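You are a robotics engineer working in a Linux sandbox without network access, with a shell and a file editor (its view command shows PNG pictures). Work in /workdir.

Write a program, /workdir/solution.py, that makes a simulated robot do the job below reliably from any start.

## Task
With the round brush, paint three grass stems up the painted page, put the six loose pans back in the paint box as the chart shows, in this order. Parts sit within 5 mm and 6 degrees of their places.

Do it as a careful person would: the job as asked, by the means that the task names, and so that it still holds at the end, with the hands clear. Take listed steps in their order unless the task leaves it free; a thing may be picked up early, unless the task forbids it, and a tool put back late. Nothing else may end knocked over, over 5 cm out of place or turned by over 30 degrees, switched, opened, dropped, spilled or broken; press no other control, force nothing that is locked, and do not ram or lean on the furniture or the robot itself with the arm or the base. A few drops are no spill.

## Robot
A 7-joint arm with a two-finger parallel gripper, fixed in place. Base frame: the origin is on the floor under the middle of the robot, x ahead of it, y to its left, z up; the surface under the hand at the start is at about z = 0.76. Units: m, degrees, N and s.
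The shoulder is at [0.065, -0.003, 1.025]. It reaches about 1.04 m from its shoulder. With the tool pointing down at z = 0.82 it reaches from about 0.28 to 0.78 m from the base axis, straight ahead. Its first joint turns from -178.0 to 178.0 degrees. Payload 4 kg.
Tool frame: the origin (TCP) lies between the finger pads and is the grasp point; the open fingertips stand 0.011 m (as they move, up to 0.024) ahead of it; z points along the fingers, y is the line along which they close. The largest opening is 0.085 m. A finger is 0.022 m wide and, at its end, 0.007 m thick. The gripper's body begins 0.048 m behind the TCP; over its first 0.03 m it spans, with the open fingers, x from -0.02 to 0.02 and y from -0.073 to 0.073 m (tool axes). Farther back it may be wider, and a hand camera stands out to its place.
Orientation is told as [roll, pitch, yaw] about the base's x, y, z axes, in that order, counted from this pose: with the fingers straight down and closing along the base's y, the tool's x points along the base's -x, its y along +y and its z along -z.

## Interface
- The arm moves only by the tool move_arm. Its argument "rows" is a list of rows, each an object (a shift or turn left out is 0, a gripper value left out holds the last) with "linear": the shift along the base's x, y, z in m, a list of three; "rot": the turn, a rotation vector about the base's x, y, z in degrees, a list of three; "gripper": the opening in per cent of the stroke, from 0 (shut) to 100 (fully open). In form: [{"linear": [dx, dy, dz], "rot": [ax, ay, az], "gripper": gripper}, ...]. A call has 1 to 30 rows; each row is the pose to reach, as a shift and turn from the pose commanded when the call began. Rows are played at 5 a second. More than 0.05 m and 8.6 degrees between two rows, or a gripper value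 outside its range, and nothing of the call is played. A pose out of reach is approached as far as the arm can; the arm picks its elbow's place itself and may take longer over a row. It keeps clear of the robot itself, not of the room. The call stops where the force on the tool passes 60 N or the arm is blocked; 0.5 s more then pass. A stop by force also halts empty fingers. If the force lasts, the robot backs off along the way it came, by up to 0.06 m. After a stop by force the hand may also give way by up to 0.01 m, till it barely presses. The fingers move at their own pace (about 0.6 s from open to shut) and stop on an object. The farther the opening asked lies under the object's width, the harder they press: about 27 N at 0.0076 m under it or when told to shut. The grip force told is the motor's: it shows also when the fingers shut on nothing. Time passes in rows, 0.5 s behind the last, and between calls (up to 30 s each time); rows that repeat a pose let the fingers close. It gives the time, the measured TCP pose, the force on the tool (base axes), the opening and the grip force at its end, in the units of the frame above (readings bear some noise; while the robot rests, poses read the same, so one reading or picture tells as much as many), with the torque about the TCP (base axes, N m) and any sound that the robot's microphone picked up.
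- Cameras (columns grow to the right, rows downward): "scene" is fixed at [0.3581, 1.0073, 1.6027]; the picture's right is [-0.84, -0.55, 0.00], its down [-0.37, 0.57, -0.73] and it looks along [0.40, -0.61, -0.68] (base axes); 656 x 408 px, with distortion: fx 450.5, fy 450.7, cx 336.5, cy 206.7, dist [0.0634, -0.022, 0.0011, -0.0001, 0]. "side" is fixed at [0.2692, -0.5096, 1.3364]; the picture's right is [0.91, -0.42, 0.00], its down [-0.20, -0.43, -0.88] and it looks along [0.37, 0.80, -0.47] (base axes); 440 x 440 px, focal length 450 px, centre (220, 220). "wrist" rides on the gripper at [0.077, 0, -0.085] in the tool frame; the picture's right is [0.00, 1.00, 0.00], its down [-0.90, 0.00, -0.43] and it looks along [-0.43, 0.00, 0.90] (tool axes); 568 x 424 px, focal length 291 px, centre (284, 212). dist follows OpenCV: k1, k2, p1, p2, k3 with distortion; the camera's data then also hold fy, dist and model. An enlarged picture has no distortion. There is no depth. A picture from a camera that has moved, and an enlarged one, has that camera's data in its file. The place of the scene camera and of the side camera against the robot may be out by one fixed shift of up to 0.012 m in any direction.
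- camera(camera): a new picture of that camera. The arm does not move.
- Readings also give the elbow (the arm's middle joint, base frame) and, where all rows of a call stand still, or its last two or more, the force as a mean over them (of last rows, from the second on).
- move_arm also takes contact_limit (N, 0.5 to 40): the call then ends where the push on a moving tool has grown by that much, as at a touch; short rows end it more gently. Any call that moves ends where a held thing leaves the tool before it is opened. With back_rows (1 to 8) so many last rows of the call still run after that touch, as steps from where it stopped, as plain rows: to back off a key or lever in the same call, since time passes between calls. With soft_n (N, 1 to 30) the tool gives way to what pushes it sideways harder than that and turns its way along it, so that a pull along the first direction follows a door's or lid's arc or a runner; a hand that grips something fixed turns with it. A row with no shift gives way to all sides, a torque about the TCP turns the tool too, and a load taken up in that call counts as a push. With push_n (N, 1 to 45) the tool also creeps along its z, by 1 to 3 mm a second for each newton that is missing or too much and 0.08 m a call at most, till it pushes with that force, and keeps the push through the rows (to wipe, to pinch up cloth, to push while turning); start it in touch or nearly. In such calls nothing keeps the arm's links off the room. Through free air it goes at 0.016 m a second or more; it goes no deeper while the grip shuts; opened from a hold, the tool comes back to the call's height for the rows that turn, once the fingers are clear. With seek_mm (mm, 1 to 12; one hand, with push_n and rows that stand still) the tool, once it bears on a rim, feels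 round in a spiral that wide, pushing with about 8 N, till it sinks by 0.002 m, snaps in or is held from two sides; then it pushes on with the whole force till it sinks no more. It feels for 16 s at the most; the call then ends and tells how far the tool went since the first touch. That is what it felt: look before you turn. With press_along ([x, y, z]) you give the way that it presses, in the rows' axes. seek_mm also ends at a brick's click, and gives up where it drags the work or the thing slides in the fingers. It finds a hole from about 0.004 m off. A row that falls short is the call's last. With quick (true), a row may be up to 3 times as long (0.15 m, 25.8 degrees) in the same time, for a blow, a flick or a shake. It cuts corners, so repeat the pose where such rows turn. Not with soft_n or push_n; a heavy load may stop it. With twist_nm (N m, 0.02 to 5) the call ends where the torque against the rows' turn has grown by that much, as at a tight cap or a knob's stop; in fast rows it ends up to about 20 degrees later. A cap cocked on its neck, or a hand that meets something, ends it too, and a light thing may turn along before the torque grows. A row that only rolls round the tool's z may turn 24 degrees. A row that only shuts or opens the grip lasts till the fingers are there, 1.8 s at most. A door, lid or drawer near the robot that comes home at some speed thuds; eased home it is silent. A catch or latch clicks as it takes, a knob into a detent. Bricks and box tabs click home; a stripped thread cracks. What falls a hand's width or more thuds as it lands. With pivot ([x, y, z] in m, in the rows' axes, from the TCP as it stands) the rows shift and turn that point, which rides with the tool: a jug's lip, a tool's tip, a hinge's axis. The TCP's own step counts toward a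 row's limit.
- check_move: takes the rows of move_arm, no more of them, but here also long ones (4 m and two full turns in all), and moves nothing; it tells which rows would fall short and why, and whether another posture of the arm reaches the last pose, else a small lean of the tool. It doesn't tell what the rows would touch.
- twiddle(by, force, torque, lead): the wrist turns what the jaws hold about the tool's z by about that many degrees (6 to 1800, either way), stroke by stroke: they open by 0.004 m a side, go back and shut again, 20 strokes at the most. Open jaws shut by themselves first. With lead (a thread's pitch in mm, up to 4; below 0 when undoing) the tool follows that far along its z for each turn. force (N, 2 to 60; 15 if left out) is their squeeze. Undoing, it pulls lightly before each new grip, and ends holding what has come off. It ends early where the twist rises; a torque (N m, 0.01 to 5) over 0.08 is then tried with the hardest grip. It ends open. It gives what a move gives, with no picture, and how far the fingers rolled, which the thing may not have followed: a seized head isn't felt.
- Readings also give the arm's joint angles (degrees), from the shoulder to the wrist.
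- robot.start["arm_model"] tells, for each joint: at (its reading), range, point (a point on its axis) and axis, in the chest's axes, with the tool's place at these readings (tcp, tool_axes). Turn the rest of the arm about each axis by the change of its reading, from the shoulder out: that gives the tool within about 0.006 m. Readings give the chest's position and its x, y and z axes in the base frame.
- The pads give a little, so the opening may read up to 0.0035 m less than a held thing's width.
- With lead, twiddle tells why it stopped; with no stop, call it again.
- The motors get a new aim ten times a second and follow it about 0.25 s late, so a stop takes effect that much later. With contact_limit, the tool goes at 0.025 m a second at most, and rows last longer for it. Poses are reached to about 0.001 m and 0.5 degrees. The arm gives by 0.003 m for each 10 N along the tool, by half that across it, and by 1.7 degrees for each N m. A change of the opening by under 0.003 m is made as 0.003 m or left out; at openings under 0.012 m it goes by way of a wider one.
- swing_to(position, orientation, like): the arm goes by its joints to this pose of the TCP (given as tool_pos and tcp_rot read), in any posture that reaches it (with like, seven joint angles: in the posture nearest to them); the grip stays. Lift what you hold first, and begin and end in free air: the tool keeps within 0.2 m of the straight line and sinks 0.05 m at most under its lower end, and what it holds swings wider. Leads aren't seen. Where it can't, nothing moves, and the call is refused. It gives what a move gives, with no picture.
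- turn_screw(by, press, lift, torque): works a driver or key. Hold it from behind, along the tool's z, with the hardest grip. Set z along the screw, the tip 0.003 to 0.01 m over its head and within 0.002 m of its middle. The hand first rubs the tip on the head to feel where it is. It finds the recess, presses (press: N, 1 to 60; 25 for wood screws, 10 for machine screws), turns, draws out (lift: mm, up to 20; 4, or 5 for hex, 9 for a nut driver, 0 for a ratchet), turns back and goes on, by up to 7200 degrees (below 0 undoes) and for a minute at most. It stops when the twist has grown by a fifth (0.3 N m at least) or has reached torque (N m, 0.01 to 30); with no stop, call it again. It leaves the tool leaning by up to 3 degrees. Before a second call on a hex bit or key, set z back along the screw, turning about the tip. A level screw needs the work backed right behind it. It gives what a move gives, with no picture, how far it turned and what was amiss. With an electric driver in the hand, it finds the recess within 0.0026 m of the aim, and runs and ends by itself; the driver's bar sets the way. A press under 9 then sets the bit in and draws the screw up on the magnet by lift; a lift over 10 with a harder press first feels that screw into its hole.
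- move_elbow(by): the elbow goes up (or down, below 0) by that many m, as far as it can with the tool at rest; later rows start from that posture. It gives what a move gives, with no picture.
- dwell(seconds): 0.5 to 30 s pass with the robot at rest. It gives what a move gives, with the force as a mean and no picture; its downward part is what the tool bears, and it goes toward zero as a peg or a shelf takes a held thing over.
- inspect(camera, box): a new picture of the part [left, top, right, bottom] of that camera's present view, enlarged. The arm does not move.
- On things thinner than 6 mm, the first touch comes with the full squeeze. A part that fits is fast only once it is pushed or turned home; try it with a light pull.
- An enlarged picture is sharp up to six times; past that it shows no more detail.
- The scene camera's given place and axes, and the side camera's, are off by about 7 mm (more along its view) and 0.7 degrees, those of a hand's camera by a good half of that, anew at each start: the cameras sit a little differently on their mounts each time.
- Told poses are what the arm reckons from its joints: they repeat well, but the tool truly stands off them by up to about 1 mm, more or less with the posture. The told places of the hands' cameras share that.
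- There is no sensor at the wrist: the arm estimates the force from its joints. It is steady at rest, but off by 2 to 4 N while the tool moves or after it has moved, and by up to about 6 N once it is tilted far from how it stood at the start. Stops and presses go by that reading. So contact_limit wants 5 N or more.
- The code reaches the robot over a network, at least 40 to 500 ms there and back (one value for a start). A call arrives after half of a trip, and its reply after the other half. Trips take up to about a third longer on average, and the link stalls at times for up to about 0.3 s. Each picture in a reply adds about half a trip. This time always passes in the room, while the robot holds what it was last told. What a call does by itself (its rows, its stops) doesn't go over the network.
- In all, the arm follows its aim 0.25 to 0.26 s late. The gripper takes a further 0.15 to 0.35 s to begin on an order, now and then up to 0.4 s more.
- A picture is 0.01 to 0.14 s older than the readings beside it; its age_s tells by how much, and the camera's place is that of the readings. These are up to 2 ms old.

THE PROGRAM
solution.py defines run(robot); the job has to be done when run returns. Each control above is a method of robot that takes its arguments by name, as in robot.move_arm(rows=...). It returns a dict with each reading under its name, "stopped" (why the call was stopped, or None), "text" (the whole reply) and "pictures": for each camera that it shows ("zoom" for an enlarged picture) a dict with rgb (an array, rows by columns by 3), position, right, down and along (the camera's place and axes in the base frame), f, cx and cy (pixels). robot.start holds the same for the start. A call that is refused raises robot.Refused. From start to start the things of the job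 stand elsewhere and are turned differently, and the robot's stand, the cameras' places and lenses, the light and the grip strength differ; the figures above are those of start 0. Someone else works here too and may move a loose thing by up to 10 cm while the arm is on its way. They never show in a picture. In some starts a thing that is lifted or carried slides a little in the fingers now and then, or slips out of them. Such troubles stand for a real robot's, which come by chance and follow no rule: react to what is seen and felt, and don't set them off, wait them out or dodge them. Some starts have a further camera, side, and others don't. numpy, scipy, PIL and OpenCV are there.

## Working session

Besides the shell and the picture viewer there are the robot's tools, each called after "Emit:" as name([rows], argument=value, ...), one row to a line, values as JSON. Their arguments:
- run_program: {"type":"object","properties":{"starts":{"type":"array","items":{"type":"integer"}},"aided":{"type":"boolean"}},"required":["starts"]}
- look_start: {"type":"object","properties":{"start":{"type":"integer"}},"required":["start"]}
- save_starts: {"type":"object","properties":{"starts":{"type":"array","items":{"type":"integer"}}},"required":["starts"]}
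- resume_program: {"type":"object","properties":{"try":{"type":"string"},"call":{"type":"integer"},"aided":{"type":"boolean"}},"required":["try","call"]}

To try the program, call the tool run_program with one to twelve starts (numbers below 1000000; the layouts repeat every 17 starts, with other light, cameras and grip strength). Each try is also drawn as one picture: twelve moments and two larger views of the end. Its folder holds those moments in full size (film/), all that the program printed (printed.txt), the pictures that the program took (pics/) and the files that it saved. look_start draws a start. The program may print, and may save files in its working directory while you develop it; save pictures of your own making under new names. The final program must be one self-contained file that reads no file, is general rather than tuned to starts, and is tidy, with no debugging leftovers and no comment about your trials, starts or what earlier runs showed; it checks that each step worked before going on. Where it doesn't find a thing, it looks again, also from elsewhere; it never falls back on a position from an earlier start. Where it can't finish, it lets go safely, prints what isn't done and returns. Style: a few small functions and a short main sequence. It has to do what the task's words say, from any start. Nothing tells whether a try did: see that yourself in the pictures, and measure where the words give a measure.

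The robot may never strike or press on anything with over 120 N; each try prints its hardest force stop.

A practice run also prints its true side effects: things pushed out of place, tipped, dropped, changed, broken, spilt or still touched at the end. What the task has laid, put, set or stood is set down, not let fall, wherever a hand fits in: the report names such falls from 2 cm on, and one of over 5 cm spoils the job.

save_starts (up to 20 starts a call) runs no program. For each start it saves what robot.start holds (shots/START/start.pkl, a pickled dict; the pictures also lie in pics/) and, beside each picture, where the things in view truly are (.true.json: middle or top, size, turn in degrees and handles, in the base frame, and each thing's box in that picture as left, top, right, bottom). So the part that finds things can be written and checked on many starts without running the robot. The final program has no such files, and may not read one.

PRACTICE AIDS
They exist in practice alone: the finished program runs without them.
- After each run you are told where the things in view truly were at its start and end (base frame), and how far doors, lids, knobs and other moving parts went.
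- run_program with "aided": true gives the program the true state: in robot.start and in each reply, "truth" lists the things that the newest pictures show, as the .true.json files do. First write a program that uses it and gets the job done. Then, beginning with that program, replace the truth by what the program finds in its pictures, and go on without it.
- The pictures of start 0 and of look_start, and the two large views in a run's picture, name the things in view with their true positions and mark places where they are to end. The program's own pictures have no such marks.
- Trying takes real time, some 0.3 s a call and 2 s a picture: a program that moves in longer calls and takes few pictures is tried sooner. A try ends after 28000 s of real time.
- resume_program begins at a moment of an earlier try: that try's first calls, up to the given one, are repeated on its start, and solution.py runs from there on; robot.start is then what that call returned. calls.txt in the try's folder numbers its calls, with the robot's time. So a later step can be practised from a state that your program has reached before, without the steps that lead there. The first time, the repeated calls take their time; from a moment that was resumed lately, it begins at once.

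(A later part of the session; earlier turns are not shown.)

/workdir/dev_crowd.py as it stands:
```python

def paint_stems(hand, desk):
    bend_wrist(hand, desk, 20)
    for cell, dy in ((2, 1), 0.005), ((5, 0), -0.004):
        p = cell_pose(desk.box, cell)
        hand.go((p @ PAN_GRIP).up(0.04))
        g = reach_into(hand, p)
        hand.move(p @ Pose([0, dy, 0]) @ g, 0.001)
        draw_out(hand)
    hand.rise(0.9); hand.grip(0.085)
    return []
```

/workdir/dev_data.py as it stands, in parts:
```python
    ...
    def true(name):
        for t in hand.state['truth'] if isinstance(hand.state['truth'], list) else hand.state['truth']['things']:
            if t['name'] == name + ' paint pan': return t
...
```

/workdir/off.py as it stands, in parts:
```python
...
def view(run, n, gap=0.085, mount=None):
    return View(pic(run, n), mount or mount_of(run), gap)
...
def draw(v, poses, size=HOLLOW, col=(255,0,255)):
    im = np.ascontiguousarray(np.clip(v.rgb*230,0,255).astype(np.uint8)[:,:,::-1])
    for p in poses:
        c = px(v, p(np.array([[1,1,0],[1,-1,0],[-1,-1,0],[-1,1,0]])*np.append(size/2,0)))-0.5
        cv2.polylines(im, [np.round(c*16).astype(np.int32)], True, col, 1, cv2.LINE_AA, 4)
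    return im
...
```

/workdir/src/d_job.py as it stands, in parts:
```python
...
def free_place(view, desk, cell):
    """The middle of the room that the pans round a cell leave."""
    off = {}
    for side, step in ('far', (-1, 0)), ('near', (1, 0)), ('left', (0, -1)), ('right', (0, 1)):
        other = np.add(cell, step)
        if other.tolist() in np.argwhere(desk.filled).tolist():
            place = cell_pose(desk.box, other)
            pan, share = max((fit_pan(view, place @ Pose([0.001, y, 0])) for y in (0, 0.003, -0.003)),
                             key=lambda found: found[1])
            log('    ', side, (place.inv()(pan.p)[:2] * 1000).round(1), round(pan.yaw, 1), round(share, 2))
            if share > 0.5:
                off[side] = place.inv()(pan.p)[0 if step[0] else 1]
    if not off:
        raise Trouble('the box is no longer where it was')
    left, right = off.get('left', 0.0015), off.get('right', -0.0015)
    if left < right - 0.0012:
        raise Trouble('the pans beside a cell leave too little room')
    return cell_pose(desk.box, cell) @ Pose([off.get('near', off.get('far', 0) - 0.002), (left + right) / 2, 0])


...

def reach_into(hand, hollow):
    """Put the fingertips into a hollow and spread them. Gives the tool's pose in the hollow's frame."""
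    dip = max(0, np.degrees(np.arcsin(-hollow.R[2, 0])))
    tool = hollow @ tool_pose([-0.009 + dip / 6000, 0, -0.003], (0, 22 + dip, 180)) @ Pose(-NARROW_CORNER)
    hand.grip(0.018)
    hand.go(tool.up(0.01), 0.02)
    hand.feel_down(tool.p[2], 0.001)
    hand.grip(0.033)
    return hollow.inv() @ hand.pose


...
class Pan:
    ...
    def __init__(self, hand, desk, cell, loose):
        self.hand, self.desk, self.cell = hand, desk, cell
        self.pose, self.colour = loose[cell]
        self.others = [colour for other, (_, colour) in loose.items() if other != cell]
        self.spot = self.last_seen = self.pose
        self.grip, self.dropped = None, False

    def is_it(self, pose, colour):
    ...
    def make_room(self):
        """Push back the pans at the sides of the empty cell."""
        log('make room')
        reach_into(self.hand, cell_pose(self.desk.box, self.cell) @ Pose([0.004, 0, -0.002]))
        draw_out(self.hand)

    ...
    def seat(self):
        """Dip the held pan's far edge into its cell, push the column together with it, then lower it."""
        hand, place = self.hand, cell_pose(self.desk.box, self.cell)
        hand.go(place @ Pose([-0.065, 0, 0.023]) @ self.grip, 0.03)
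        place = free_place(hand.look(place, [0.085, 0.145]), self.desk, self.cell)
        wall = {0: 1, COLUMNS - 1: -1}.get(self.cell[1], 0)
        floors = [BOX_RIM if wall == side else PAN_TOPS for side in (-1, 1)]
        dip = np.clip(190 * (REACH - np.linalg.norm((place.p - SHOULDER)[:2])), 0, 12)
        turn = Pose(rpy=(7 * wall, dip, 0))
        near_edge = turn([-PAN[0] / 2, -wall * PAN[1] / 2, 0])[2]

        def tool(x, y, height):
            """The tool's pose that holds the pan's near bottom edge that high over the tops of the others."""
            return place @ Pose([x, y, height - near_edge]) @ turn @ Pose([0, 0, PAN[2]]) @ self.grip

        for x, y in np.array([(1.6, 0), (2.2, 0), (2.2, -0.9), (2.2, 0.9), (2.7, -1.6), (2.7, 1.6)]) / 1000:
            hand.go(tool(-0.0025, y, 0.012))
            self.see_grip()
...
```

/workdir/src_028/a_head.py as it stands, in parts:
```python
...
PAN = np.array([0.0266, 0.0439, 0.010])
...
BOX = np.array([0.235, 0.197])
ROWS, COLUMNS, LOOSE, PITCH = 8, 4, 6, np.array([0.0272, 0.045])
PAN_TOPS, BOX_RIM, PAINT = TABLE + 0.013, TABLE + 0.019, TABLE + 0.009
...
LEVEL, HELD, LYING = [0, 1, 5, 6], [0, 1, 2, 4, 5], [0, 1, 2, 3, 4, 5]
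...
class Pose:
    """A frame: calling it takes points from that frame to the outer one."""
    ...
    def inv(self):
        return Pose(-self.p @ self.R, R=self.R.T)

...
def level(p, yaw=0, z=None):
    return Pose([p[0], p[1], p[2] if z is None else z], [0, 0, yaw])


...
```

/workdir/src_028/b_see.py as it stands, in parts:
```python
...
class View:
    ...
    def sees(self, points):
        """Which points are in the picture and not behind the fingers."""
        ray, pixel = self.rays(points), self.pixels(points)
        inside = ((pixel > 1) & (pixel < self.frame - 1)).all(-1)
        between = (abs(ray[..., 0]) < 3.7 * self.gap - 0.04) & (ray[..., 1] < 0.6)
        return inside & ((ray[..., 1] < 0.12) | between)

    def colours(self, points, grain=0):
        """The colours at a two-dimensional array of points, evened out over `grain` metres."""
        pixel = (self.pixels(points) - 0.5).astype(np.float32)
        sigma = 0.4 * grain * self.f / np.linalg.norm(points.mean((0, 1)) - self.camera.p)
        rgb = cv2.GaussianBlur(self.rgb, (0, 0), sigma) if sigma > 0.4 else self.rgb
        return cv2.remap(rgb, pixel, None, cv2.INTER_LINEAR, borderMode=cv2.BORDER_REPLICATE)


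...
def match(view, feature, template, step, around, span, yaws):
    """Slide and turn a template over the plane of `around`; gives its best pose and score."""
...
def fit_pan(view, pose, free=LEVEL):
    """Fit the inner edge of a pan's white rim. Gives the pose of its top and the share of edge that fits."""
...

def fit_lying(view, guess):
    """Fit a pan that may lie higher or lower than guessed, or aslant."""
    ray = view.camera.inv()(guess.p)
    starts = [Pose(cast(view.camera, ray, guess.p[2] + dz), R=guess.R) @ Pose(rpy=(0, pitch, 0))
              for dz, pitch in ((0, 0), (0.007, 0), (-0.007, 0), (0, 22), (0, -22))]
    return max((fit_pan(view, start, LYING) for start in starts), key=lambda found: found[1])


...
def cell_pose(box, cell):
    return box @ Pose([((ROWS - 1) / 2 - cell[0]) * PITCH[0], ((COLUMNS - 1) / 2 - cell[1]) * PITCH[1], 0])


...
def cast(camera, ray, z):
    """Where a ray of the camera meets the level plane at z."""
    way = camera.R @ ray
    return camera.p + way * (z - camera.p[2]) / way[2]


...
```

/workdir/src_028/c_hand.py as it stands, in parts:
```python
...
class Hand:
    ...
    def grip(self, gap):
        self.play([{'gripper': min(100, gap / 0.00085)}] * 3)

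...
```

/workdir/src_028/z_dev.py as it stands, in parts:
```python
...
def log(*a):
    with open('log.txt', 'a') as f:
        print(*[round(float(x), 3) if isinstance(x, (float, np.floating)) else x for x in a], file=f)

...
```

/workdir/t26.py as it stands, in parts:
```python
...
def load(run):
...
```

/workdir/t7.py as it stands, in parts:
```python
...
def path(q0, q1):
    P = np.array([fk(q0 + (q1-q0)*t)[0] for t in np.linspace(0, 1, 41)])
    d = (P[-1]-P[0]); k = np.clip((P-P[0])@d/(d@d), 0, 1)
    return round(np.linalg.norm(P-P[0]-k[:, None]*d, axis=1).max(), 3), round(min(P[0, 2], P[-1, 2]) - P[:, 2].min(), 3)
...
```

Emit:
run_program(starts=[72,53], aided=true)

```text
start 72: the program ran to its end; ended at 551 s after 387 calls; force stops 0; side effects: none; picture: runs/029_start72/film.png
truly, at the start (base frame, m): round brush middle [0.577, 0.461, 0.775], turned 88.0 degrees; painted page middle [0.715, 0.461, 0.769], turned to -0.0 degrees (shut 0.0, open 180.0); orange paint pan middle [0.525, 0.076, 0.765], turned 6.0 degrees; scarlet paint pan middle [0.506, 0.314, 0.765], turned -20.0 degrees; olive green paint pan middle [0.501, 0.21, 0.765], turned 34.0 degrees; lemon yellow paint pan middle [0.523, 0.006, 0.765], turned 24.0 degrees; sky blue paint pan middle [0.51, 0.382, 0.765], turned -12.0 degrees; mint green paint pan middle [0.502, 0.13, 0.765], turned 6.0 degrees; postcard block middle [0.615, -0.095, 0.764], turned -94.0 degrees; mop brush middle [0.688, -0.002, 0.765], turned 1.0 degrees; flat wash brush middle [0.68, 0.025, 0.766], turned -2.0 degrees; white paint pan middle [0.59, 0.122, 0.768], turned -95.0 degrees; blue grey paint pan middle [0.617, 0.117, 0.768], turned -95.0 degrees; raw umber paint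 pan middle [0.644, 0.115, 0.768], turned -95.0 degrees; burnt sienna paint pan middle [0.671, 0.112, 0.768], turned -95.0 degrees; forest green paint pan middle [0.594, 0.166, 0.768], turned -95.0 degrees
truly, at the end (base frame, m): round brush middle [0.577, 0.461, 0.775], turned 88.0 degrees; painted page middle [0.715, 0.461, 0.769], turned to -0.0 degrees (shut 0.0, open 180.0); orange paint pan middle [0.767, 0.239, 0.768], turned -95.0 degrees; scarlet paint pan middle [0.738, 0.241, 0.768], turned -93.0 degrees; olive green paint pan middle [0.653, 0.204, 0.768], turned -98.0 degrees; lemon yellow paint pan middle [0.625, 0.207, 0.768], turned -95.0 degrees; sky blue paint pan middle [0.728, 0.152, 0.768], turned -95.0 degrees; mint green paint pan middle [0.702, 0.157, 0.768], turned -95.0 degrees; red paint pan middle [0.711, 0.251, 0.768], turned -95.0 degrees; grass green paint pan middle [0.735, 0.196, 0.768], turned -96.0 degrees; lime green paint pan middle [0.708, 0.206, 0.768], turned -95.0 degrees; sap green paint pan middle [0.764, 0.192, 0.768], turned -95.0 degrees; gamboge yellow paint pan middle [0.795, 0.24, 0.768], turned -96.0 degrees; vermilion paint pan middle [0.684, 0.252, 0.768], turned -95.0 degrees; moss green paint pan middle [0.681, 0.206, 0.768], turned -95.0 degrees; deep green paint pan middle [0.792, 0.195, 0.768], turned -95.0 degrees
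truly, parts that move: painted page turns from 0 (shut) to 180 (open) degrees: -0 at the start, -0 to -0 on the way, -0 at the end
Done.

start 53: the program ran to its end; ended at 647 s after 439 calls; force stops 0; side effects: none; picture: runs/029_start53/film.png
truly, at the start (base frame, m): round brush middle [0.521, 0.507, 0.775], turned 85.0 degrees; painted page middle [0.659, 0.5, 0.769], turned to -0.0 degrees (shut 0.0, open 180.0); orange paint pan middle [0.481, 0.132, 0.765], turned 3.0 degrees; scarlet paint pan middle [0.46, 0.327, 0.765], turned 22.0 degrees; olive green paint pan middle [0.459, 0.258, 0.765], turned 15.0 degrees; lemon yellow paint pan middle [0.474, 0.053, 0.765], turned -2.0 degrees; sky blue paint pan middle [0.457, 0.414, 0.765], turned -23.0 degrees; mint green paint pan middle [0.452, 0.193, 0.765], turned -18.0 degrees
truly, at the end (base frame, m): round brush middle [0.521, 0.507, 0.775], turned 85.0 degrees; painted page middle [0.659, 0.5, 0.769], turned to -0.0 degrees (shut 0.0, open 180.0); orange paint pan middle [0.717, 0.294, 0.768], turned -96.0 degrees; scarlet paint pan middle [0.688, 0.298, 0.768], turned -93.0 degrees; olive green paint pan middle [0.602, 0.26, 0.768], turned -95.0 degrees; lemon yellow paint pan middle [0.576, 0.263, 0.768], turned -95.0 degrees; sky blue paint pan middle [0.679, 0.208, 0.768], turned -96.0 degrees; mint green paint pan middle [0.653, 0.211, 0.768], turned -96.0 degrees; red paint pan middle [0.661, 0.307, 0.768], turned -95.0 degrees; grass green paint pan middle [0.684, 0.253, 0.768], turned -96.0 degrees; lime green paint pan middle [0.657, 0.262, 0.768], turned -94.0 degrees; vermilion paint pan middle [0.633, 0.308, 0.768], turned -97.0 degrees; sap green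 paint pan middle [0.714, 0.249, 0.768], turned -94.0 degrees; gamboge yellow paint pan middle [0.746, 0.295, 0.768], turned -95.0 degrees; moss green paint pan middle [0.63, 0.261, 0.768], turned -94.0 degrees; deep green paint pan middle [0.742, 0.251, 0.768], turned -94.0 degrees
truly, parts that move: painted page turns from 0 (shut) to 180 (open) degrees: -0 at the start, -0 to -0 on the way, -0 at the end
Done.
```

```bash
cd /workdir && for s in 72 53; do echo == $s; grep -v '~' runs/029_start$s/log.txt | grep -v '^held\|^take' | awk '/^box/{print} /^chart/{c=1} c' | awk '!(/^off/ && $0==p){print} {p=$0}' | cut -c1-110; done
```

```text
== 72
box [0.6917 0.1779 0.773 ] -5.688 green [0.7346 0.1963 0.773 ]
chart 0.973
page [0.7137 0.4616 0.769 ] -2.0 0.818
[[  5.  49. 162.  21.  64. 129.]
 [ 24.  73. 138.   7.  88. 154.]
 [170. 126.  31. 174. 105.  39.]
 [119.  75.  82. 137.  54.  12.]
 [ 62.  30. 139.  80.   5.  70.]
 [ 49.  11. 153.  67.  23.  84.]]
cell 5 1
pan [0.4998 0.2092 0.77  ] 123.957 0.0 0.786 4.472
off [-153.3  -10.4   -3. ] 129.645 0.0
     far [-0.5  1.3] -5.8 0.89
     left [-1.1 -4.6] -5.6 1.0
     right [-0.3  0.3] -5.9 0.96
TROUBLE the pans beside a cell leave too little room
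check box [0.0054 1.     0.    ] -0.312 0.789
make room
pan [0.4986 0.2093 0.77  ] 123.411 0.0 0.857 4.125
off [-154.5  -10.4   -3. ] 129.099 0.0
     far [-0.5  1.3] -5.8 0.89
     left [-1.5  0. ] -5.7 1.0
     right [-0.4 -3. ] -5.8 0.96
dip False [-0.046   0.1816 -0.5312]
in [0.8742 0.688  3.4247] [-0.4832  0.9894  3.144 ] 0.22
dip False [-0.1815 -0.2067 -0.716 ]
in [0.4416 0.4591 3.0692] [-0.3122  0.8564  2.7091] 0.071
dip False [-0.28    0.234   0.4485]
in [0.4431 0.0998 0.1675] [0.4695 0.2121 0.6412] 0.526
pan [0.6536 0.2018 0.7729] -6.319 2.329 0.964 3.429
off [ 0.5 -2.6 -0.1] -0.631 2.329
cell 6 1
pan [0.522  0.0058 0.77  ] 114.113 0.0 0.964 4.553
off [ -83.8 -210.7   -3. ] 119.801 0.0
     far [-0.7 -2.9] -5.9 1.0
     near [-0.5  1.7] -5.5 1.0
     left [-1.7  1.8] -5.5 0.96
     right [-0.9  1.2] -5.3 1.0
dip False [-0.7643 -0.1364 -0.0477]
in [0.0559 0.0699 2.9184] [-0.4189  0.4614  2.9082] 0.991
dip False [0.0061 0.5357 0.1484]
in [ 0.1293 -0.3984  0.0553] [ 0.3547 -0.4118  0.5069] 0.238
pan [0.6287 0.2076 0.7729] -5.649 1.109 0.964 2.698
off [ 2.3  0.8 -0.1] 0.039 1.109
cell 2 2
pan [0.5104 0.3819 0.77  ] 77.516 0.0 1.0 5.469
off [-241.4  207.5   -3. ] 83.204 0.0
     far [ 0.5 -0.3] -5.8 1.0
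     left [2.8 4. ] -5.8 1.0
     right [ 0.6 -0.4] -6.1 1.0
dip False [-0.3805 -0.2974 -0.5872]
in [ 0.3397 -0.1911  0.4679] [ 0.2191 -0.2965  0.7603] 0.39
pan [0.7309 0.1527 0.7733] -5.818 0.52 1.0 8.631
off [0.7 1.3 0.3] -0.13 0.52
cell 3 2
pan [0.5016 0.1294 0.77  ] 95.578 0.0 0.964 8.156
off [-198.   -44.6   -3. ] 101.266 0.0
     far [-0.1  1.2] -5.7 1.0
     near [2.3 0.8] -9.2 1.0
     left [2.9 5.2] -5.6 0.93
     right [0.4 1.4] -5.8 1.0
dip False [-0.0408  0.3296 -0.9453]
in [-0.3206  0.336   0.597 ] [-0.2723  0.081   0.3709] 0.351
pan [0.707  0.157  0.7729] -5.897 0.572 1.0 9.86
off [ 3.7  3.2 -0.1] -0.209 0.572
nudge
pan [0.7025 0.1511 0.7729] -5.045 0.452 0.964 10.015
off [-0.2 -3.2 -0.1] 0.643 0.452
nudge
pan [0.7029 0.1536 0.7729] -5.503 0.46 1.0 10.014
off [-0.  -0.6 -0.1] 0.185 0.46
cell 1 0
pan [0.5251 0.076  0.77  ] 96.096 0.0 0.821 11.025
off [-223.7 -185.4   -3. ] 101.784 0.0
     far [-0.1  0.5] -5.6 0.96
     right [1.7 0.1] -5.7 0.93
dip False [-0.0146  0.0968 -0.0821]
in [0.8056 0.2032 3.4611] [0.0054 1.5071 3.4281] 0.127
dip False [-0.0642  0.1566  0.673 ]
in [0.559  0.1224 3.1416] [-0.5873  0.7212  2.5881] 0.11
dip False [0.4028 0.1036 0.0659]
in [ 1.0259 -0.1306  3.0299] [ 0.0396 -0.0316  3.0986] 0.128
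dip False [-0.0997  0.1552  0.002 ]
in [ 0.4235 -0.279   2.9618] [-0.5003  0.3792  2.7284] 0.046
dip False [ 0.1227 -0.4015  0.646 ]
in [0.9483 0.1139 2.5362] [0.6236 0.5428 2.5128] 0.338
dip False [ 0.1858 -0.5743  0.1461]
in [ 1.0114 -0.5589  2.7525] [0.6636 0.4832 3.044 ] 0.153
TROUBLE a pan does not go into its cell
check box [0.0109 2.     0.    ] -0.312 0.796
make room
pan [0.5246 0.0748 0.77  ] 96.094 0.0 0.857 8.573
off [-224.1 -186.7   -3. ] 101.782 0.0
     far [1.  3.3] -5.4 1.0
     right [ 3.3 -1.6] -5.1 0.93
dip False [-0.1852 -0.32    0.0791]
in [0.0349 0.9863 0.2784] [-0.0937  1.2182  0.0378] 0.243
pan [0.7663 0.2393 0.7733] -3.295 1.284 0.929 8.547
off [0.2 0.9 0.3] 2.393 1.284
cell 2 0
pan [0.5066 0.3147 0.77  ] 70.17 0.0 1.0 4.006
off [-238.6   50.3   -3. ] 75.858 0.0
     far [-0.6  0.2] -3.5 1.0
     near [-0.3  5.7] -5.3 1.0
     right [0.9 5.6] -4.8 1.0
TROUBLE the pans beside a cell leave too little room
check box [1.0339 2.9422 0.    ] 0.688 0.801
make room
pan [0.5065 0.3131 0.77  ] 70.304 0.0 1.0 5.446
off [-238.5   48.6   -3. ] 75.992 0.0
     far [0.2 0.1] -3.1 0.96
     near [-0.3  6.2] -5.2 1.0
     right [ 1.1 -1.4] -5.6 1.0
dip False [-0.5048  0.5362  0.609 ]
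in [0.0154 0.2426 2.2804] [-0.4355  0.4577  2.0974] 0.271
pan [0.7397 0.2408 0.7727] -3.466 0.483 1.0 3.231
off [ 0.7 -0.2 -0.3] 2.222 0.483
cell 5 1
pan [0.654  0.2034 0.7729] -9.174 2.133 0.964 5.769
off [ 0.8 -0.9 -0.1] -3.486 2.133
cell 6 1
pan [0.6275 0.2101 0.7727] -7.991 1.314 0.964 4.099
off [ 0.9  3.1 -0.3] -2.303 1.314
nudge
pan [0.6264 0.2066 0.7728] -6.039 1.395 0.964 4.269
off [ 0.1 -0.5 -0.2] -0.351 1.395
cell 2 2
pan [0.7342 0.151  0.7734] -5.331 0.898 1.0 7.897
off [ 4.1 -0.1  0.4] 0.357 0.898
nudge
pan [0.7296 0.1516 0.7733] -5.287 0.855 1.0 6.724
off [-0.5  0.   0.3] 0.401 0.855
cell 3 2
pan [0.7028 0.1564 0.7726] -5.662 0.487 0.964 10.222
off [-0.5  2.2 -0.4] 0.026 0.487
cell 1 0
pan [0.7685 0.2391 0.7733] -4.985 1.073 0.964 8.637
off [2.3 1.  0.3] 0.703 1.073
cell 2 0
pan [0.7396 0.241  0.7727] -3.486 0.648 1.0 3.382
off [ 0.6 -0.  -0.3] 2.202 0.648
== 53
box [0.6404 0.2298 0.773 ] -5.378 green [0.6831 0.2484 0.773 ]
chart 0.977
page [0.6581 0.5013 0.769 ] -4.5 0.805
[[  7.  49.  63.  25. 163. 126.]
 [ 27.  79.  94.  14. 132. 157.]
 [173. 126. 107. 173.  30.  43.]
 [122.  76.  56. 139.  80.   9.]
 [ 64.  28.   8.  81. 137.  66.]
 [ 53.  11.  24.  69. 152.  81.]]
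cell 5 1
pan [0.458 0.259 0.77 ] 105.06 0.0 0.857 3.88
off [-143.5  -10.5   -3. ] 110.438 0.0
     far [-0.5  2.2] -5.6 0.89
     left [-0.8 -3.5] -4.9 1.0
     right [-0.4  1.2] -5.5 0.93
TROUBLE the pans beside a cell leave too little room
check box [-0.0132  2.      0.    ] 0.378 0.789
make room
pan [0.4562 0.2583 0.77  ] 104.843 0.0 0.786 3.158
off [-145.2  -11.4   -3. ] 110.221 0.0
     far [-1.1  2.5] -5.6 0.89
     left [-1.4  0.4] -5.2 1.0
     right [-0.9  1. ] -5.3 0.93
dip False [ 0.1025 -0.1249  0.059 ]
in [-0.0795  0.0593  0.2337] [-0.854   0.6588 -0.2366] 0.533
pan [0.6001 0.2573 0.7728] -5.706 2.73 0.964 3.469
off [-1.9  1.1 -0.2] -0.328 2.73
cell 6 1
pan [0.4728 0.0539 0.77  ] 88.407 0.0 0.964 2.458
off [ -82.4 -213.3   -3. ] 93.784 0.0
     far [-3.5  1. ] -5.4 1.0
     near [-1.5  2.5] -5.3 1.0
     left [-2.6  2.3] -5.0 1.0
     right [-1.8  1.8] -5.4 1.0
TROUBLE stopped in row 1: the held thing left the tool; the commanded pose is now the measured one
check box [-0.0066  1.      0.    ] 0.378 0.764
pan [0.5749 0.2604 0.7777] -5.866 25.146 0.964 2.347
off [-0.1  1.8  4.7] -0.489 25.146
unwind [-65.2, 92.4, -91.7, 105.3, 54.2, 62.9, 57.6]
pan [0.4748 0.0541 0.77  ] 89.507 0.0 0.964 1.946
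off [ -80.4 -213.    -3. ] 94.884 0.0
     far [-1.1  1.2] -5.6 1.0
     near [-2.   3.7] -5.4 1.0
     left [-2.2  2.4] -5.1 1.0
     right [-1.2  1.8] -5.3 1.0
dip False [0.105  0.0215 0.1687]
in [ 0.123  -0.1942  0.0477] [-0.2608  0.5252 -0.0059] 0.942
pan [0.5748 0.2611 0.7722] -5.33 1.225 0.964 2.588
off [-0.2  2.5 -0.8] 0.047 1.225
cell 2 2
pan [0.456  0.4162 0.77  ] 66.581 0.0 1.0 2.063
off [-241.9  190.8   -3. ] 71.958 0.0
     far [-0.3  0.3] -5.4 1.0
     left [0.3 5. ] -5.0 1.0
     right [-0.2  0.2] -5.7 1.0
dip False [-0.0884 -0.3962  0.0386]
in [0.3296 0.1881 1.2911] [-0.0101  0.0886  1.1248] 0.203
pan [0.6792 0.2058 0.773 ] -5.847 0.837 1.0 4.924
off [ 0.1  2.2 -0. ] -0.47 0.837
cell 3 2
pan [0.4515 0.1942 0.77  ] 71.828 0.0 1.0 5.254
off [-198.3  -30.7   -3. ] 77.205 0.0
     far [-1.2  2.4] -5.8 1.0
     near [-0.5  1.1] -5.2 1.0
     left [0.  5.2] -5.4 0.96
     right [-0.8  1.7] -5.7 1.0
dip False [-0.6427  0.4144 -0.4118]
in [ 0.2753 -0.2013  0.8269] [ 0.4186 -0.1737  0.4367] 0.663
pan [0.6542 0.209  0.7724] -5.831 0.938 1.0 8.295
off [ 2.1  3.  -0.6] -0.453 0.938
nudge
pan [0.6516 0.2075 0.7728] -5.615 0.63 1.0 8.874
off [-0.3  1.3 -0.2] -0.238 0.63
cell 1 0
pan [0.4797 0.1338 0.7697] 93.543 1.66 0.857 12.031
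off [-219.  -178.2   -3.3] 98.921 1.66
pan [0.4598 0.1336 0.77  ] 95.237 0.0 0.857 11.959
off [-238.8 -180.2   -3. ] 100.614 0.0
     far [-0.1  0.1] -5.3 1.0
     right [ 1.8 -0.2] -2.8 0.93
dip False [-0.1697  0.1411  0.525 ]
in [-0.0517  1.1254  0.0883] [0.42   1.4809 0.502 ] 0.309
pan [0.7155 0.2943 0.7727] -5.343 0.275 0.929 14.275
off [ 0.8  3.7 -0.3] 0.035 0.275
nudge
pan [0.7136 0.2927 0.7731] -6.281 1.205 0.929 13.054
off [-0.9  2.   0.1] -0.903 1.205
cell 2 0
pan [0.4585 0.3281 0.77  ] 111.537 0.0 1.0 4.366
off [-231.    13.3   -3. ] 116.915 0.0
     far [-1.8  1.8] -6.3 0.96
     near [-0.9  3.7] -5.5 0.43
     right [-1.5  3.1] -4.3 0.47
dip True [0.585  0.6671 2.6102]
dip False [0.4976 0.399  2.6891]
dip False [-0.2028 -0.0737  2.8669]
dip False [1.1671 0.1552 2.8685]
dip False [1.0928 0.3299 2.8978]
dip True [ 0.0159 -0.5175  3.1395]
TROUBLE a pan does not go into its cell
check box [0.0369 4.9997 0.    ] 0.378 0.791
make room
pan [0.4577 0.3282 0.77  ] 111.442 0.0 1.0 4.596
off [-231.5    9.6   -3. ] 116.442 0.0
     far [-0.7  2.1] -5.2 1.0
     near [-0.3  3.9] -4.8 0.43
     right [-0.6  1.3] -4.3 1.0
dip False [ 0.2088  0.4712 -0.2381]
in [1.0244 0.5285 2.5099] [0.2385 1.0727 1.4893] 12.338
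dip False [-0.387   0.1164 -0.2792]
in [0.0309 0.526  2.0916] [0.5662 0.2597 2.7128] 9.109
dip False [-0.1787 -0.2374 -0.1231]
in [ 0.0392 -0.6278  0.1292] [-0.2274 -0.5526 -0.1736] 0.332
pan [0.687  0.2981 0.7723] -5.894 0.472 1.0 1.999
off [-0.4 -0.4 -0.7] -0.894 0.472
cell 5 1
pan [0.601  0.2569 0.7699] -5.872 34.121 0.159 6.767
pan [0.6016 0.2636 0.7732] -3.648 3.55 0.964 6.239
off [-0.9  2.8  0.2] 1.352 3.55
nudge
pan [0.602  0.2619 0.773 ] -5.04 3.246 0.929 5.92
off [-0.3  1.1 -0. ] -0.04 3.246
cell 6 1
pan [0.5754 0.2646 0.7728] -4.884 1.046 0.929 3.37
off [ 0.1  1.5 -0.2] 0.116 1.046
cell 2 2
pan [0.6834 0.2098 0.7729] -4.03 0.98 1.0 7.965
off [ 3.7  1.3 -0.1] 0.97 0.98
nudge
pan [0.6788 0.2093 0.773 ] -5.64 0.788 1.0 6.203
off [-0.8  0.4  0. ] -0.64 0.788
cell 3 2
pan [0.6519 0.2126 0.7725] -5.7 0.512 1.0 9.468
off [-0.6  1.3 -0.5] -0.7 0.512
cell 1 0
pan [0.7162 0.2943 0.7721] -5.297 20.433 0.722 8.083
off [ 1.9 -1.6 -0.9] -0.297 20.433
unwind [-48.8, 64.5, -64.0, 109.0, 21.5, 38.7, 80.5]
pan [0.46   0.1346 0.77  ] 95.932 0.0 0.857 8.485
off [-239.4 -183.1   -3. ] 100.932 0.0
     far [1.4 4.8] -5.4 1.0
     near [-0.4  1.7] -3.3 1.0
     right [1.9 0.2] -3.8 0.93
dip False [-0.3222  0.0768 -0.2059]
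in [-0.2066 -0.0659  1.3385] [-0.3457 -0.0202  1.8605] 9.939
dip False [-0.0909 -0.2492  0.2358]
in [ 0.327  -0.4396  0.8009] [ 0.1986 -0.1818  0.8933] 1.571
pan [0.7169 0.2961 0.7728] -5.513 0.96 0.857 8.659
off [ 2.4  0.2 -0.2] -0.513 0.96
cell 2 0
pan [0.6875 0.3    0.7725] -3.424 0.627 1.0 2.767
off [-0.1  1.6 -0.5] 1.576 0.627
```

```bash
cd /workdir && cat > t32.py <<'E'
from t26 import *
run='029_start53'
L=open(f'runs/{run}/log.txt').read().splitlines()
calls=[l.split() for l in open(f'runs/{run}/calls.txt')]
looks=[i for i,l in enumerate(L) if '~ look' in l]
fs=sorted(int(os.path.basename(f)[:3]) for f in glob.glob(f'runs/{run}/pics/*_[zw]*.json'))[1:]
print(len(looks),len(fs))
ims=[]
for key,guess in (('20.433',level([0.7136,0.2927,0.7731],-6.28)),('34.121',level([0.6001,0.2573,0.7728],-5.7))):
    i=[k for k,l in enumerate(L) if key in l][0]
    n=fs[max(k for k,j in enumerate(looks) if j<i)]
    v=view(run,n,0.056); P=[]
    ray=v.camera.inv()(guess.p)
    for dz,pitch in ((0,0),(0.007,0),(-0.007,0),(0,22),(0,-22)):
        st=Pose(cast(v.camera,ray,guess.p[2]+dz),R=guess.R)@Pose(rpy=(0,pitch,0))
        p,s=fit_pan(v,st,LYING); print(n,dz,pitch,p.p.round(4),round(p.tilt,1),round(s,2)); P.append((s,p))
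        p,s=fit_pan(v,p,LYING); print('      again',p.p.round(4),round(p.tilt,1),round(s,2))
    ims.append(np.hstack([draw(v,[guess]),draw(v,[max(P,key=lambda a:a[0])[1]])]))
cv2.imwrite('m.png',np.vstack(ims))
E
python t32.py
```

```text
79 79
433 0 0 [0.7158 0.2946 0.7709] 4.3 0.57
      again [0.7165 0.2978 0.7729] 1.7 0.89
433 0.007 0 [0.7158 0.2946 0.7709] 4.3 0.58
      again [0.7165 0.2978 0.7729] 1.6 0.89
433 -0.007 0 [0.7158 0.2946 0.7709] 3.9 0.58
      again [0.7165 0.2978 0.7729] 1.7 0.89
433 0 22 [0.7162 0.2944 0.772 ] 20.4 0.72
      again [0.7165 0.2978 0.7728] 1.4 0.89
433 0 -22 [0.7128 0.2947 0.7698] 25.9 0.11
      again [0.7129 0.2983 0.7732] 33.0 0.12
395 0 0 [0.6008 0.2559 0.7695] 38.4 0.14
      again [0.6014 0.257  0.7711] 44.9 0.13
395 0.007 0 [0.6011 0.2607 0.7703] 10.4 0.46
      again [0.6017 0.2637 0.7724] 2.5 0.96
395 -0.007 0 [0.6009 0.2574 0.7692] 31.9 0.12
      again [0.6001 0.2562 0.7641] 44.7 0.1
395 0 22 [0.6011 0.2575 0.7701] 31.5 0.13
      again [0.6005 0.2572 0.7667] 41.8 0.14
395 0 -22 [0.6006 0.2577 0.7682] 30.3 0.12
      again [0.6017 0.2637 0.7724] 2.5 0.96
```

View /workdir/m.png

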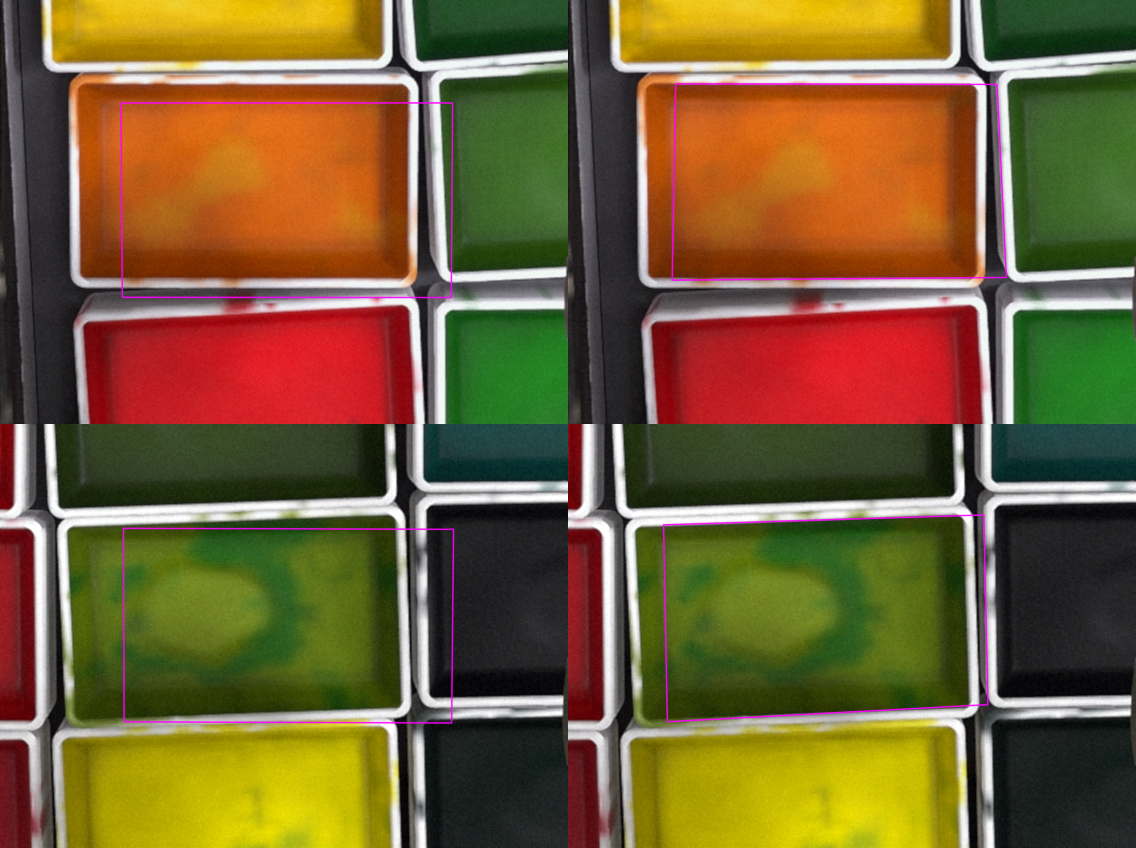

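```bash
cd /workdir && python - <<'E'
import json,glob
N=set()
for f in glob.glob('shots/*/pics/*.true.json'):
    d=json.load(open(f))
    for t in d['things']: N.add(t['name'])
    K=d.keys()
print(sorted(N),K)
E
cat > t33.py <<'E'
# box position from its dark outer edge, in every picture that shows a part of it
from t26 import *
run=sys.argv[1]
d=load(run); box=d['box']
L=open(f'runs/{run}/log.txt').read().splitlines()
looks=[i for i,l in enumerate(L) if '~ look' in l]
fs=sorted(int(os.path.basename(f)[:3]) for f in glob.glob(f'runs/{run}/pics/*_[zw]*.json'))[1:]
last=0
for n,i in zip(fs,looks):
    v=view(run,n,0.043); out=[]
    for name,c,nv,tv in (('left-far',[0.06,BOX[1]/2,0.006],[0,1,0],[1,0,0]),('left-near',[-0.06,BOX[1]/2,0.006],[0,1,0],[1,0,0]),('far',[BOX[0]/2,0.055,0.006],[1,0,0],[0,1,0])):
        s=np.arange(-0.014,0.016,0.0001)
        pts=box(np.array(c)+np.linspace(-.012,.012,13)[:,None,None]*np.array(tv)+s[None,:,None]*np.array(nv))
        cam=box.inv()(v.camera.p)
        if v.sees(pts).all() and cam[2]<0.35 and (cam-c)@nv<0.005:
            pr=np.median(v.colours(pts).mean(-1),0); g=gaussian_filter1d(pr,3,order=1)
            g[s<-0.004]=0
            k=np.flatnonzero(pr<0.3)
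            if len(k): out.append((name,round(s[k[-1]]*1000,1)))
    if out:
        ev=[l.split()[0]+(' '+l[5:8] if l.startswith('cell') else '') for l in L[last:i] if re.match('cell|nudge|make|in |dip|TROUB',l)]; last=i
        print('   ',' '.join(ev)); print(n,*out)
E
for r in 029_start53 029_start72 028_start72; do echo == $r; python t33.py $r | sed 's/np.float64//g' | grep -v '^ *$'; done
```

```text
['black paint pan', 'blue grey paint pan', 'burnt sienna paint pan', 'carmine paint pan', 'crimson paint pan', 'flat wash brush', 'forest green paint pan', 'lemon yellow paint pan', 'mint green paint pan', 'mop brush', 'ochre yellow paint pan', 'olive green paint pan', 'orange paint pan', 'paint rag', 'painted page', 'pine green paint pan', 'postcard block', 'raw umber paint pan', 'rose madder paint pan', 'round brush', 'scarlet paint pan', 'sky blue paint pan', 'white paint pan'] dict_keys(['time_s', 'things'])
== 029_start53
7 ('left-far', (-4.5)) ('left-near', (-4.8))
10 ('left-far', (-4.8)) ('left-near', (-4.7))
12 ('left-near', (-5.1)) ('far', (-3.8))
    cell 5 1 TROUBLE
71 ('left-far', (-3.6)) ('left-near', (-3.6))
    make dip in cell 6 1 TROUBLE
124 ('left-far', (-3.7)) ('left-near', (-3.6))
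    dip in cell 2 2 dip in cell 3 2 dip in nudge cell 1 0
249 ('left-far', (-3.5))
    dip in nudge cell 2 0
282 ('left-far', (0.8))
    dip dip dip dip dip dip TROUBLE
340 ('left-far', (0.7)) ('left-near', (-0.7))
    make
356 ('left-far', (7.2))
    dip in dip in dip in cell 5 1
397 ('left-near', (3.5))
    nudge cell 6 1 cell 2 2 nudge cell 3 2 cell 1 0
457 ('left-far', (7.3))
== 029_start72
8 ('left-far', (-4.3)) ('left-near', (-4.6))
10 ('left-far', (-4.6)) ('left-near', (-5.0))
13 ('left-near', (-4.9))
    cell 5 1 TROUBLE
72 ('left-far', (-4.2)) ('left-near', (-4.2))
    make dip in dip in dip in cell 6 1 dip in dip in cell 2 2 dip in cell 3 2 dip in nudge nudge cell 1 0
244 ('left-far', (-3.0))
    dip in dip in dip in dip in dip in dip in TROUBLE
312 ('left-far', (-3.4)) ('left-near', (-3.2))
    make
328 ('left-far', (0.2))
    dip in cell 2 0
350 ('left-far', (-0.4))
    TROUBLE
359 ('left-far', (-0.7)) ('left-near', (-1.9))
    make
375 ('left-far', (0.4))
== 028_start72
8 ('left-far', (-4.3)) ('left-near', (-4.6))
10 ('left-far', (-4.6)) ('left-near', (-4.9))
13 ('left-near', (-5.1))
    cell 5 1 dip in cell 6 1 dip in dip in cell 2 2 dip in cell 3 2 dip in cell 1 0
284 ('left-far', (-3.9))
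    dip in dip in cell 2 0
316 ('left-far', (-3.3))
    dip dip dip dip dip dip TROUBLE
360 ('left-far', (-4.0)) ('left-near', (-4.3))
369 ('left-far', (-3.4))
    dip dip dip dip dip dip TROUBLE
424 ('left-far', (-4.2)) ('left-near', (-4.5))
434 ('left-far', (-3.6))
    dip dip dip dip dip dip TROUBLE
486 ('left-far', (-4.0)) ('left-near', (-4.1))
495 ('left-far', (-3.5))
    dip dip dip dip dip dip TROUBLE
543 ('left-far', (-4.1)) ('left-near', (-4.4))
552 ('left-far', (-3.4))
    dip dip dip dip dip dip TROUBLE
604 ('left-far', (-3.4)) ('left-near', (-3.8))
614 ('left-far', (-3.2))
    dip dip dip dip dip dip TROUBLE
660 ('left-far', (-3.9)) ('left-near', (-4.2))
669 ('left-far', (-3.2))
    dip dip dip dip dip dip TROUBLE
720 ('left-far', (-3.9)) ('left-near', (-4.2))
729 ('left-far', (-3.3))
    dip dip dip dip dip dip TROUBLE
784 ('left-far', (-3.4)) ('left-near', (-3.8))
793 ('left-far', (-3.2))
    dip dip dip dip dip dip TROUBLE
849 ('left-far', (-3.6)) ('left-near', (-3.8))
```

```bash
cd /workdir && grep -v '~' runs/023_start2/log.txt | grep '^inner\|^seen\|^lifted\|^opened' | cut -c1-200
```

```text
inner False [-0.0214  0.3583 -0.622 ] 0.02
opened 0.033 0.1 t: 60.2
lifted 0.033 0.0
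seen [ 4.9039 -0.7938 15.2369] 50.755 0.232 [[0.481, 0.132, 0.781]]
seen [ 3.9051 -0.665  14.5212] 49.95 0.269 [[0.421, 0.132, 0.78]]
inner False [-0.2174  0.3785 -0.3776] 0.02
opened 0.037 0.0 t: 81.6
lifted 0.038 0.0
seen [ 2.1612  0.4257 11.0977] 11.941 0.126 [[0.459, 0.326, 0.781]]
seen [ 2.7476 -0.509  12.9164] 13.49 0.095 [[0.4, 0.326, 0.781]]
inner False [-0.0067  0.3368  0.2468] 0.02
opened 0.033 0.1 t: 111.5
lifted 0.033 0.0
seen [ 5.7986  1.8509 21.7209] 54.217 0.25 [[0.399, 0.397, 0.781]]
seen [ 6.0388 -0.9195 20.6772] 53.405 0.217 [[0.339, 0.396, 0.781]]
inner False [ 0.126  -0.119   0.3004] 0.02
opened 0.03 0.1 t: 134.0
lifted 0.03 0.1
seen [ 3.5246  1.0482 11.6849] 45.578 0.179 [[0.452, 0.192, 0.781]]
seen [ 3.6425  2.073  11.1016] 46.702 0.183 [[0.391, 0.192, 0.78]]
```

```bash
cd /workdir && python - <<'E'
s=open('/workdir/src/d_job.py').read()
def rep(a,b):
    global s
    assert s.count(a)==1,a
    s=s.replace(a,b)
rep("def reach_into(hand, hollow):","def reach_into(hand, hollow, gap=0.03):")
rep("    hand.grip(0.033)\n    return hollow","    hand.grip(gap)\n    return hollow")
rep("""        reach_into(self.hand, cell_pose(self.desk.box, self.cell) @ Pose([0.004, 0, -0.002]))
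""","""        hollow = cell_pose(self.desk.box, self.cell) @ Pose([0.004, -0.0025 * self.wall, -0.002])
        reach_into(self.hand, hollow, 0.028 if self.wall else 0.033)
""")
rep("""        wall = {0: 1, COLUMNS - 1: -1}.get(self.cell[1], 0)
        floors = [BOX_RIM if wall == side""","""        floors = [BOX_RIM if self.wall == side""")
rep("""        turn = Pose(rpy=(7 * wall, dip, 0))
        near_edge = turn([-PAN[0] / 2, -wall * PAN[1] / 2, 0])[2]""","""        turn = Pose(rpy=(7 * self.wall, dip, 0))
        near_edge = turn([-PAN[0] / 2, -self.wall * PAN[1] / 2, 0])[2]""")
rep("""        self.spot = self.last_seen = self.pose
""","""        self.spot = self.last_seen = self.pose
        self.wall = {0: 1, COLUMNS - 1: -1}.get(cell[1], 0)  # on which side the box's wall is
""")
rep("off.get('far', 0) - 0.002)","off.get('far', 0) - 0.001)")
rep("""            pan, share = max((fit_pan(view, place @ Pose([0.001, y, 0])) for y in (0, 0.003, -0.003)),
                             key=lambda found: found[1])
""","""            pan, share = best_fit(view, [place @ Pose([0.001, y, 0]) for y in (0, 0.004, -0.004)], LEVEL)
""")
open('/workdir/src/d_job.py','w').write(s)
s=open('/workdir/src/b_see.py').read()
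rep('''def fit_lying(view, guess):''','''def best_fit(view, starts, free):
    """Fit a pan from several starting poses, and once more from the best result."""
    best = max((fit_pan(view, start, free) for start in starts), key=lambda found: found[1])
    return max(best, fit_pan(view, best[0], free), key=lambda found: found[1])


def fit_lying(view, guess):''')
rep('''    return max((fit_pan(view, start, LYING) for start in starts), key=lambda found: found[1])
''','''    return best_fit(view, starts, LYING)
''')
open('/workdir/src/b_see.py','w').write(s)
E
./build.sh dev_crowd.py
```

```text
(no output)
```

Emit:
run_program(starts=[72,11], aided=true)

```text
start 72: the program ran to its end; ended at 542 s after 387 calls; force stops 0; side effects: none; picture: runs/030_start72/film.png
truly, at the start (base frame, m): round brush middle [0.577, 0.461, 0.775], turned 88.0 degrees; painted page middle [0.715, 0.461, 0.769], turned to -0.0 degrees (shut 0.0, open 180.0); orange paint pan middle [0.525, 0.076, 0.765], turned 6.0 degrees; scarlet paint pan middle [0.506, 0.314, 0.765], turned -20.0 degrees; olive green paint pan middle [0.501, 0.21, 0.765], turned 34.0 degrees; lemon yellow paint pan middle [0.523, 0.006, 0.765], turned 24.0 degrees; sky blue paint pan middle [0.51, 0.382, 0.765], turned -12.0 degrees; mint green paint pan middle [0.502, 0.13, 0.765], turned 6.0 degrees; postcard block middle [0.615, -0.095, 0.764], turned -94.0 degrees; mop brush middle [0.688, -0.002, 0.765], turned 1.0 degrees; flat wash brush middle [0.68, 0.025, 0.766], turned -2.0 degrees; white paint pan middle [0.59, 0.122, 0.768], turned -95.0 degrees; blue grey paint pan middle [0.617, 0.117, 0.768], turned -95.0 degrees; raw umber paint pan middle [0.644, 0.115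, 0.768], turned -95.0 degrees; burnt sienna paint pan middle [0.671, 0.112, 0.768], turned -95.0 degrees; forest green paint pan middle [0.594, 0.166, 0.768], turned -95.0 degrees
truly, at the end (base frame, m): round brush middle [0.577, 0.461, 0.775], turned 88.0 degrees; painted page middle [0.715, 0.461, 0.769], turned to -0.0 degrees (shut 0.0, open 180.0); orange paint pan middle [0.765, 0.238, 0.768], turned -96.0 degrees; scarlet paint pan middle [0.738, 0.24, 0.768], turned -96.0 degrees; olive green paint pan middle [0.654, 0.204, 0.768], turned -95.0 degrees; lemon yellow paint pan middle [0.625, 0.207, 0.768], turned -95.0 degrees; sky blue paint pan middle [0.728, 0.149, 0.768], turned -95.0 degrees; mint green paint pan middle [0.701, 0.154, 0.768], turned -95.0 degrees; red paint pan middle [0.711, 0.248, 0.768], turned -96.0 degrees; grass green paint pan middle [0.735, 0.195, 0.768], turned -96.0 degrees; lime green paint pan middle [0.708, 0.198, 0.768], turned -95.0 degrees; sap green paint pan middle [0.765, 0.193, 0.768], turned -95.0 degrees; gamboge yellow paint pan middle [0.795, 0.238, 0.768], turned -96.0 degrees; vermilion paint pan middle [0.684, 0.251, 0.768], turned -95.0 degrees; moss green paint pan middle [0.682, 0.205, 0.768], turned -95.0 degrees; deep green paint pan middle [0.792, 0.194, 0.768], turned -95.0 degrees
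truly, parts that move: painted page turns from 0 (shut) to 180 (open) degrees: -0 at the start, -0 to -0 on the way, -0 at the end
Done.

start 11: the program ran to its end; ended at 460 s after 301 calls; force stops 0; side effects: none; picture: runs/030_start11/film.png
truly, at the start (base frame, m): round brush middle [0.615, 0.497, 0.775], turned 92.0 degrees; painted page middle [0.753, 0.507, 0.769], turned to -0.0 degrees (shut 0.0, open 180.0); orange paint pan middle [0.565, 0.136, 0.765], turned 10.0 degrees; scarlet paint pan middle [0.558, 0.336, 0.765], turned 6.0 degrees; olive green paint pan middle [0.559, 0.259, 0.765], turned 18.0 degrees; lemon yellow paint pan middle [0.551, 0.056, 0.765], turned 15.0 degrees; sky blue paint pan middle [0.552, 0.419, 0.765], turned 4.0 degrees; mint green paint pan middle [0.568, 0.195, 0.765], turned 0.0 degrees; postcard block middle [0.665, -0.045, 0.764], turned -94.0 degrees; white paint pan middle [0.64, 0.172, 0.768], turned -95.0 degrees; blue grey paint pan middle [0.667, 0.167, 0.768], turned -95.0 degrees; mop brush middle [0.738, 0.048, 0.765], turned 1.0 degrees; flat wash brush middle [0.73, 0.075, 0.766], turned -2.0 degrees; raw umber paint pan middle [0.694, 0.165, 0.768], turned -95.0 degrees; forest green paint pan middle [0.644, 0.216, 0.768], turned -95.0 degrees; burnt sienna paint pan middle [0.721, 0.162, 0.768], turned -95.0 degrees
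truly, at the end (base frame, m): round brush middle [0.615, 0.497, 0.775], turned 92.0 degrees; painted page middle [0.753, 0.507, 0.769], turned to -0.0 degrees (shut 0.0, open 180.0); orange paint pan middle [0.818, 0.289, 0.768], turned -96.0 degrees; scarlet paint pan middle [0.79, 0.293, 0.768], turned -97.0 degrees; olive green paint pan middle [0.704, 0.256, 0.768], turned -96.0 degrees; lemon yellow paint pan middle [0.675, 0.259, 0.768], turned -96.0 degrees; sky blue paint pan middle [0.779, 0.203, 0.768], turned -97.0 degrees; mint green paint pan middle [0.752, 0.206, 0.768], turned -97.0 degrees; red paint pan middle [0.761, 0.299, 0.768], turned -96.0 degrees; grass green paint pan middle [0.785, 0.249, 0.768], turned -97.0 degrees; lime green paint pan middle [0.759, 0.255, 0.768], turned -96.0 degrees; sap green paint pan middle [0.813, 0.245, 0.768], turned -96.0 degrees; gamboge yellow paint pan middle [0.845, 0.287, 0.768], turned -96.0 degrees; vermilion paint pan middle [0.734, 0.301, 0.768], turned -96.0 degrees; moss green paint pan middle [0.731, 0.255, 0.768], turned -96.0 degrees; deep green paint pan middle [0.84, 0.243, 0.768], turned -96.0 degrees
truly, parts that move: painted page turns from 0 (shut) to 180 (open) degrees: -0 at the start, -0 to -0 on the way, -0 at the end
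Done.
```

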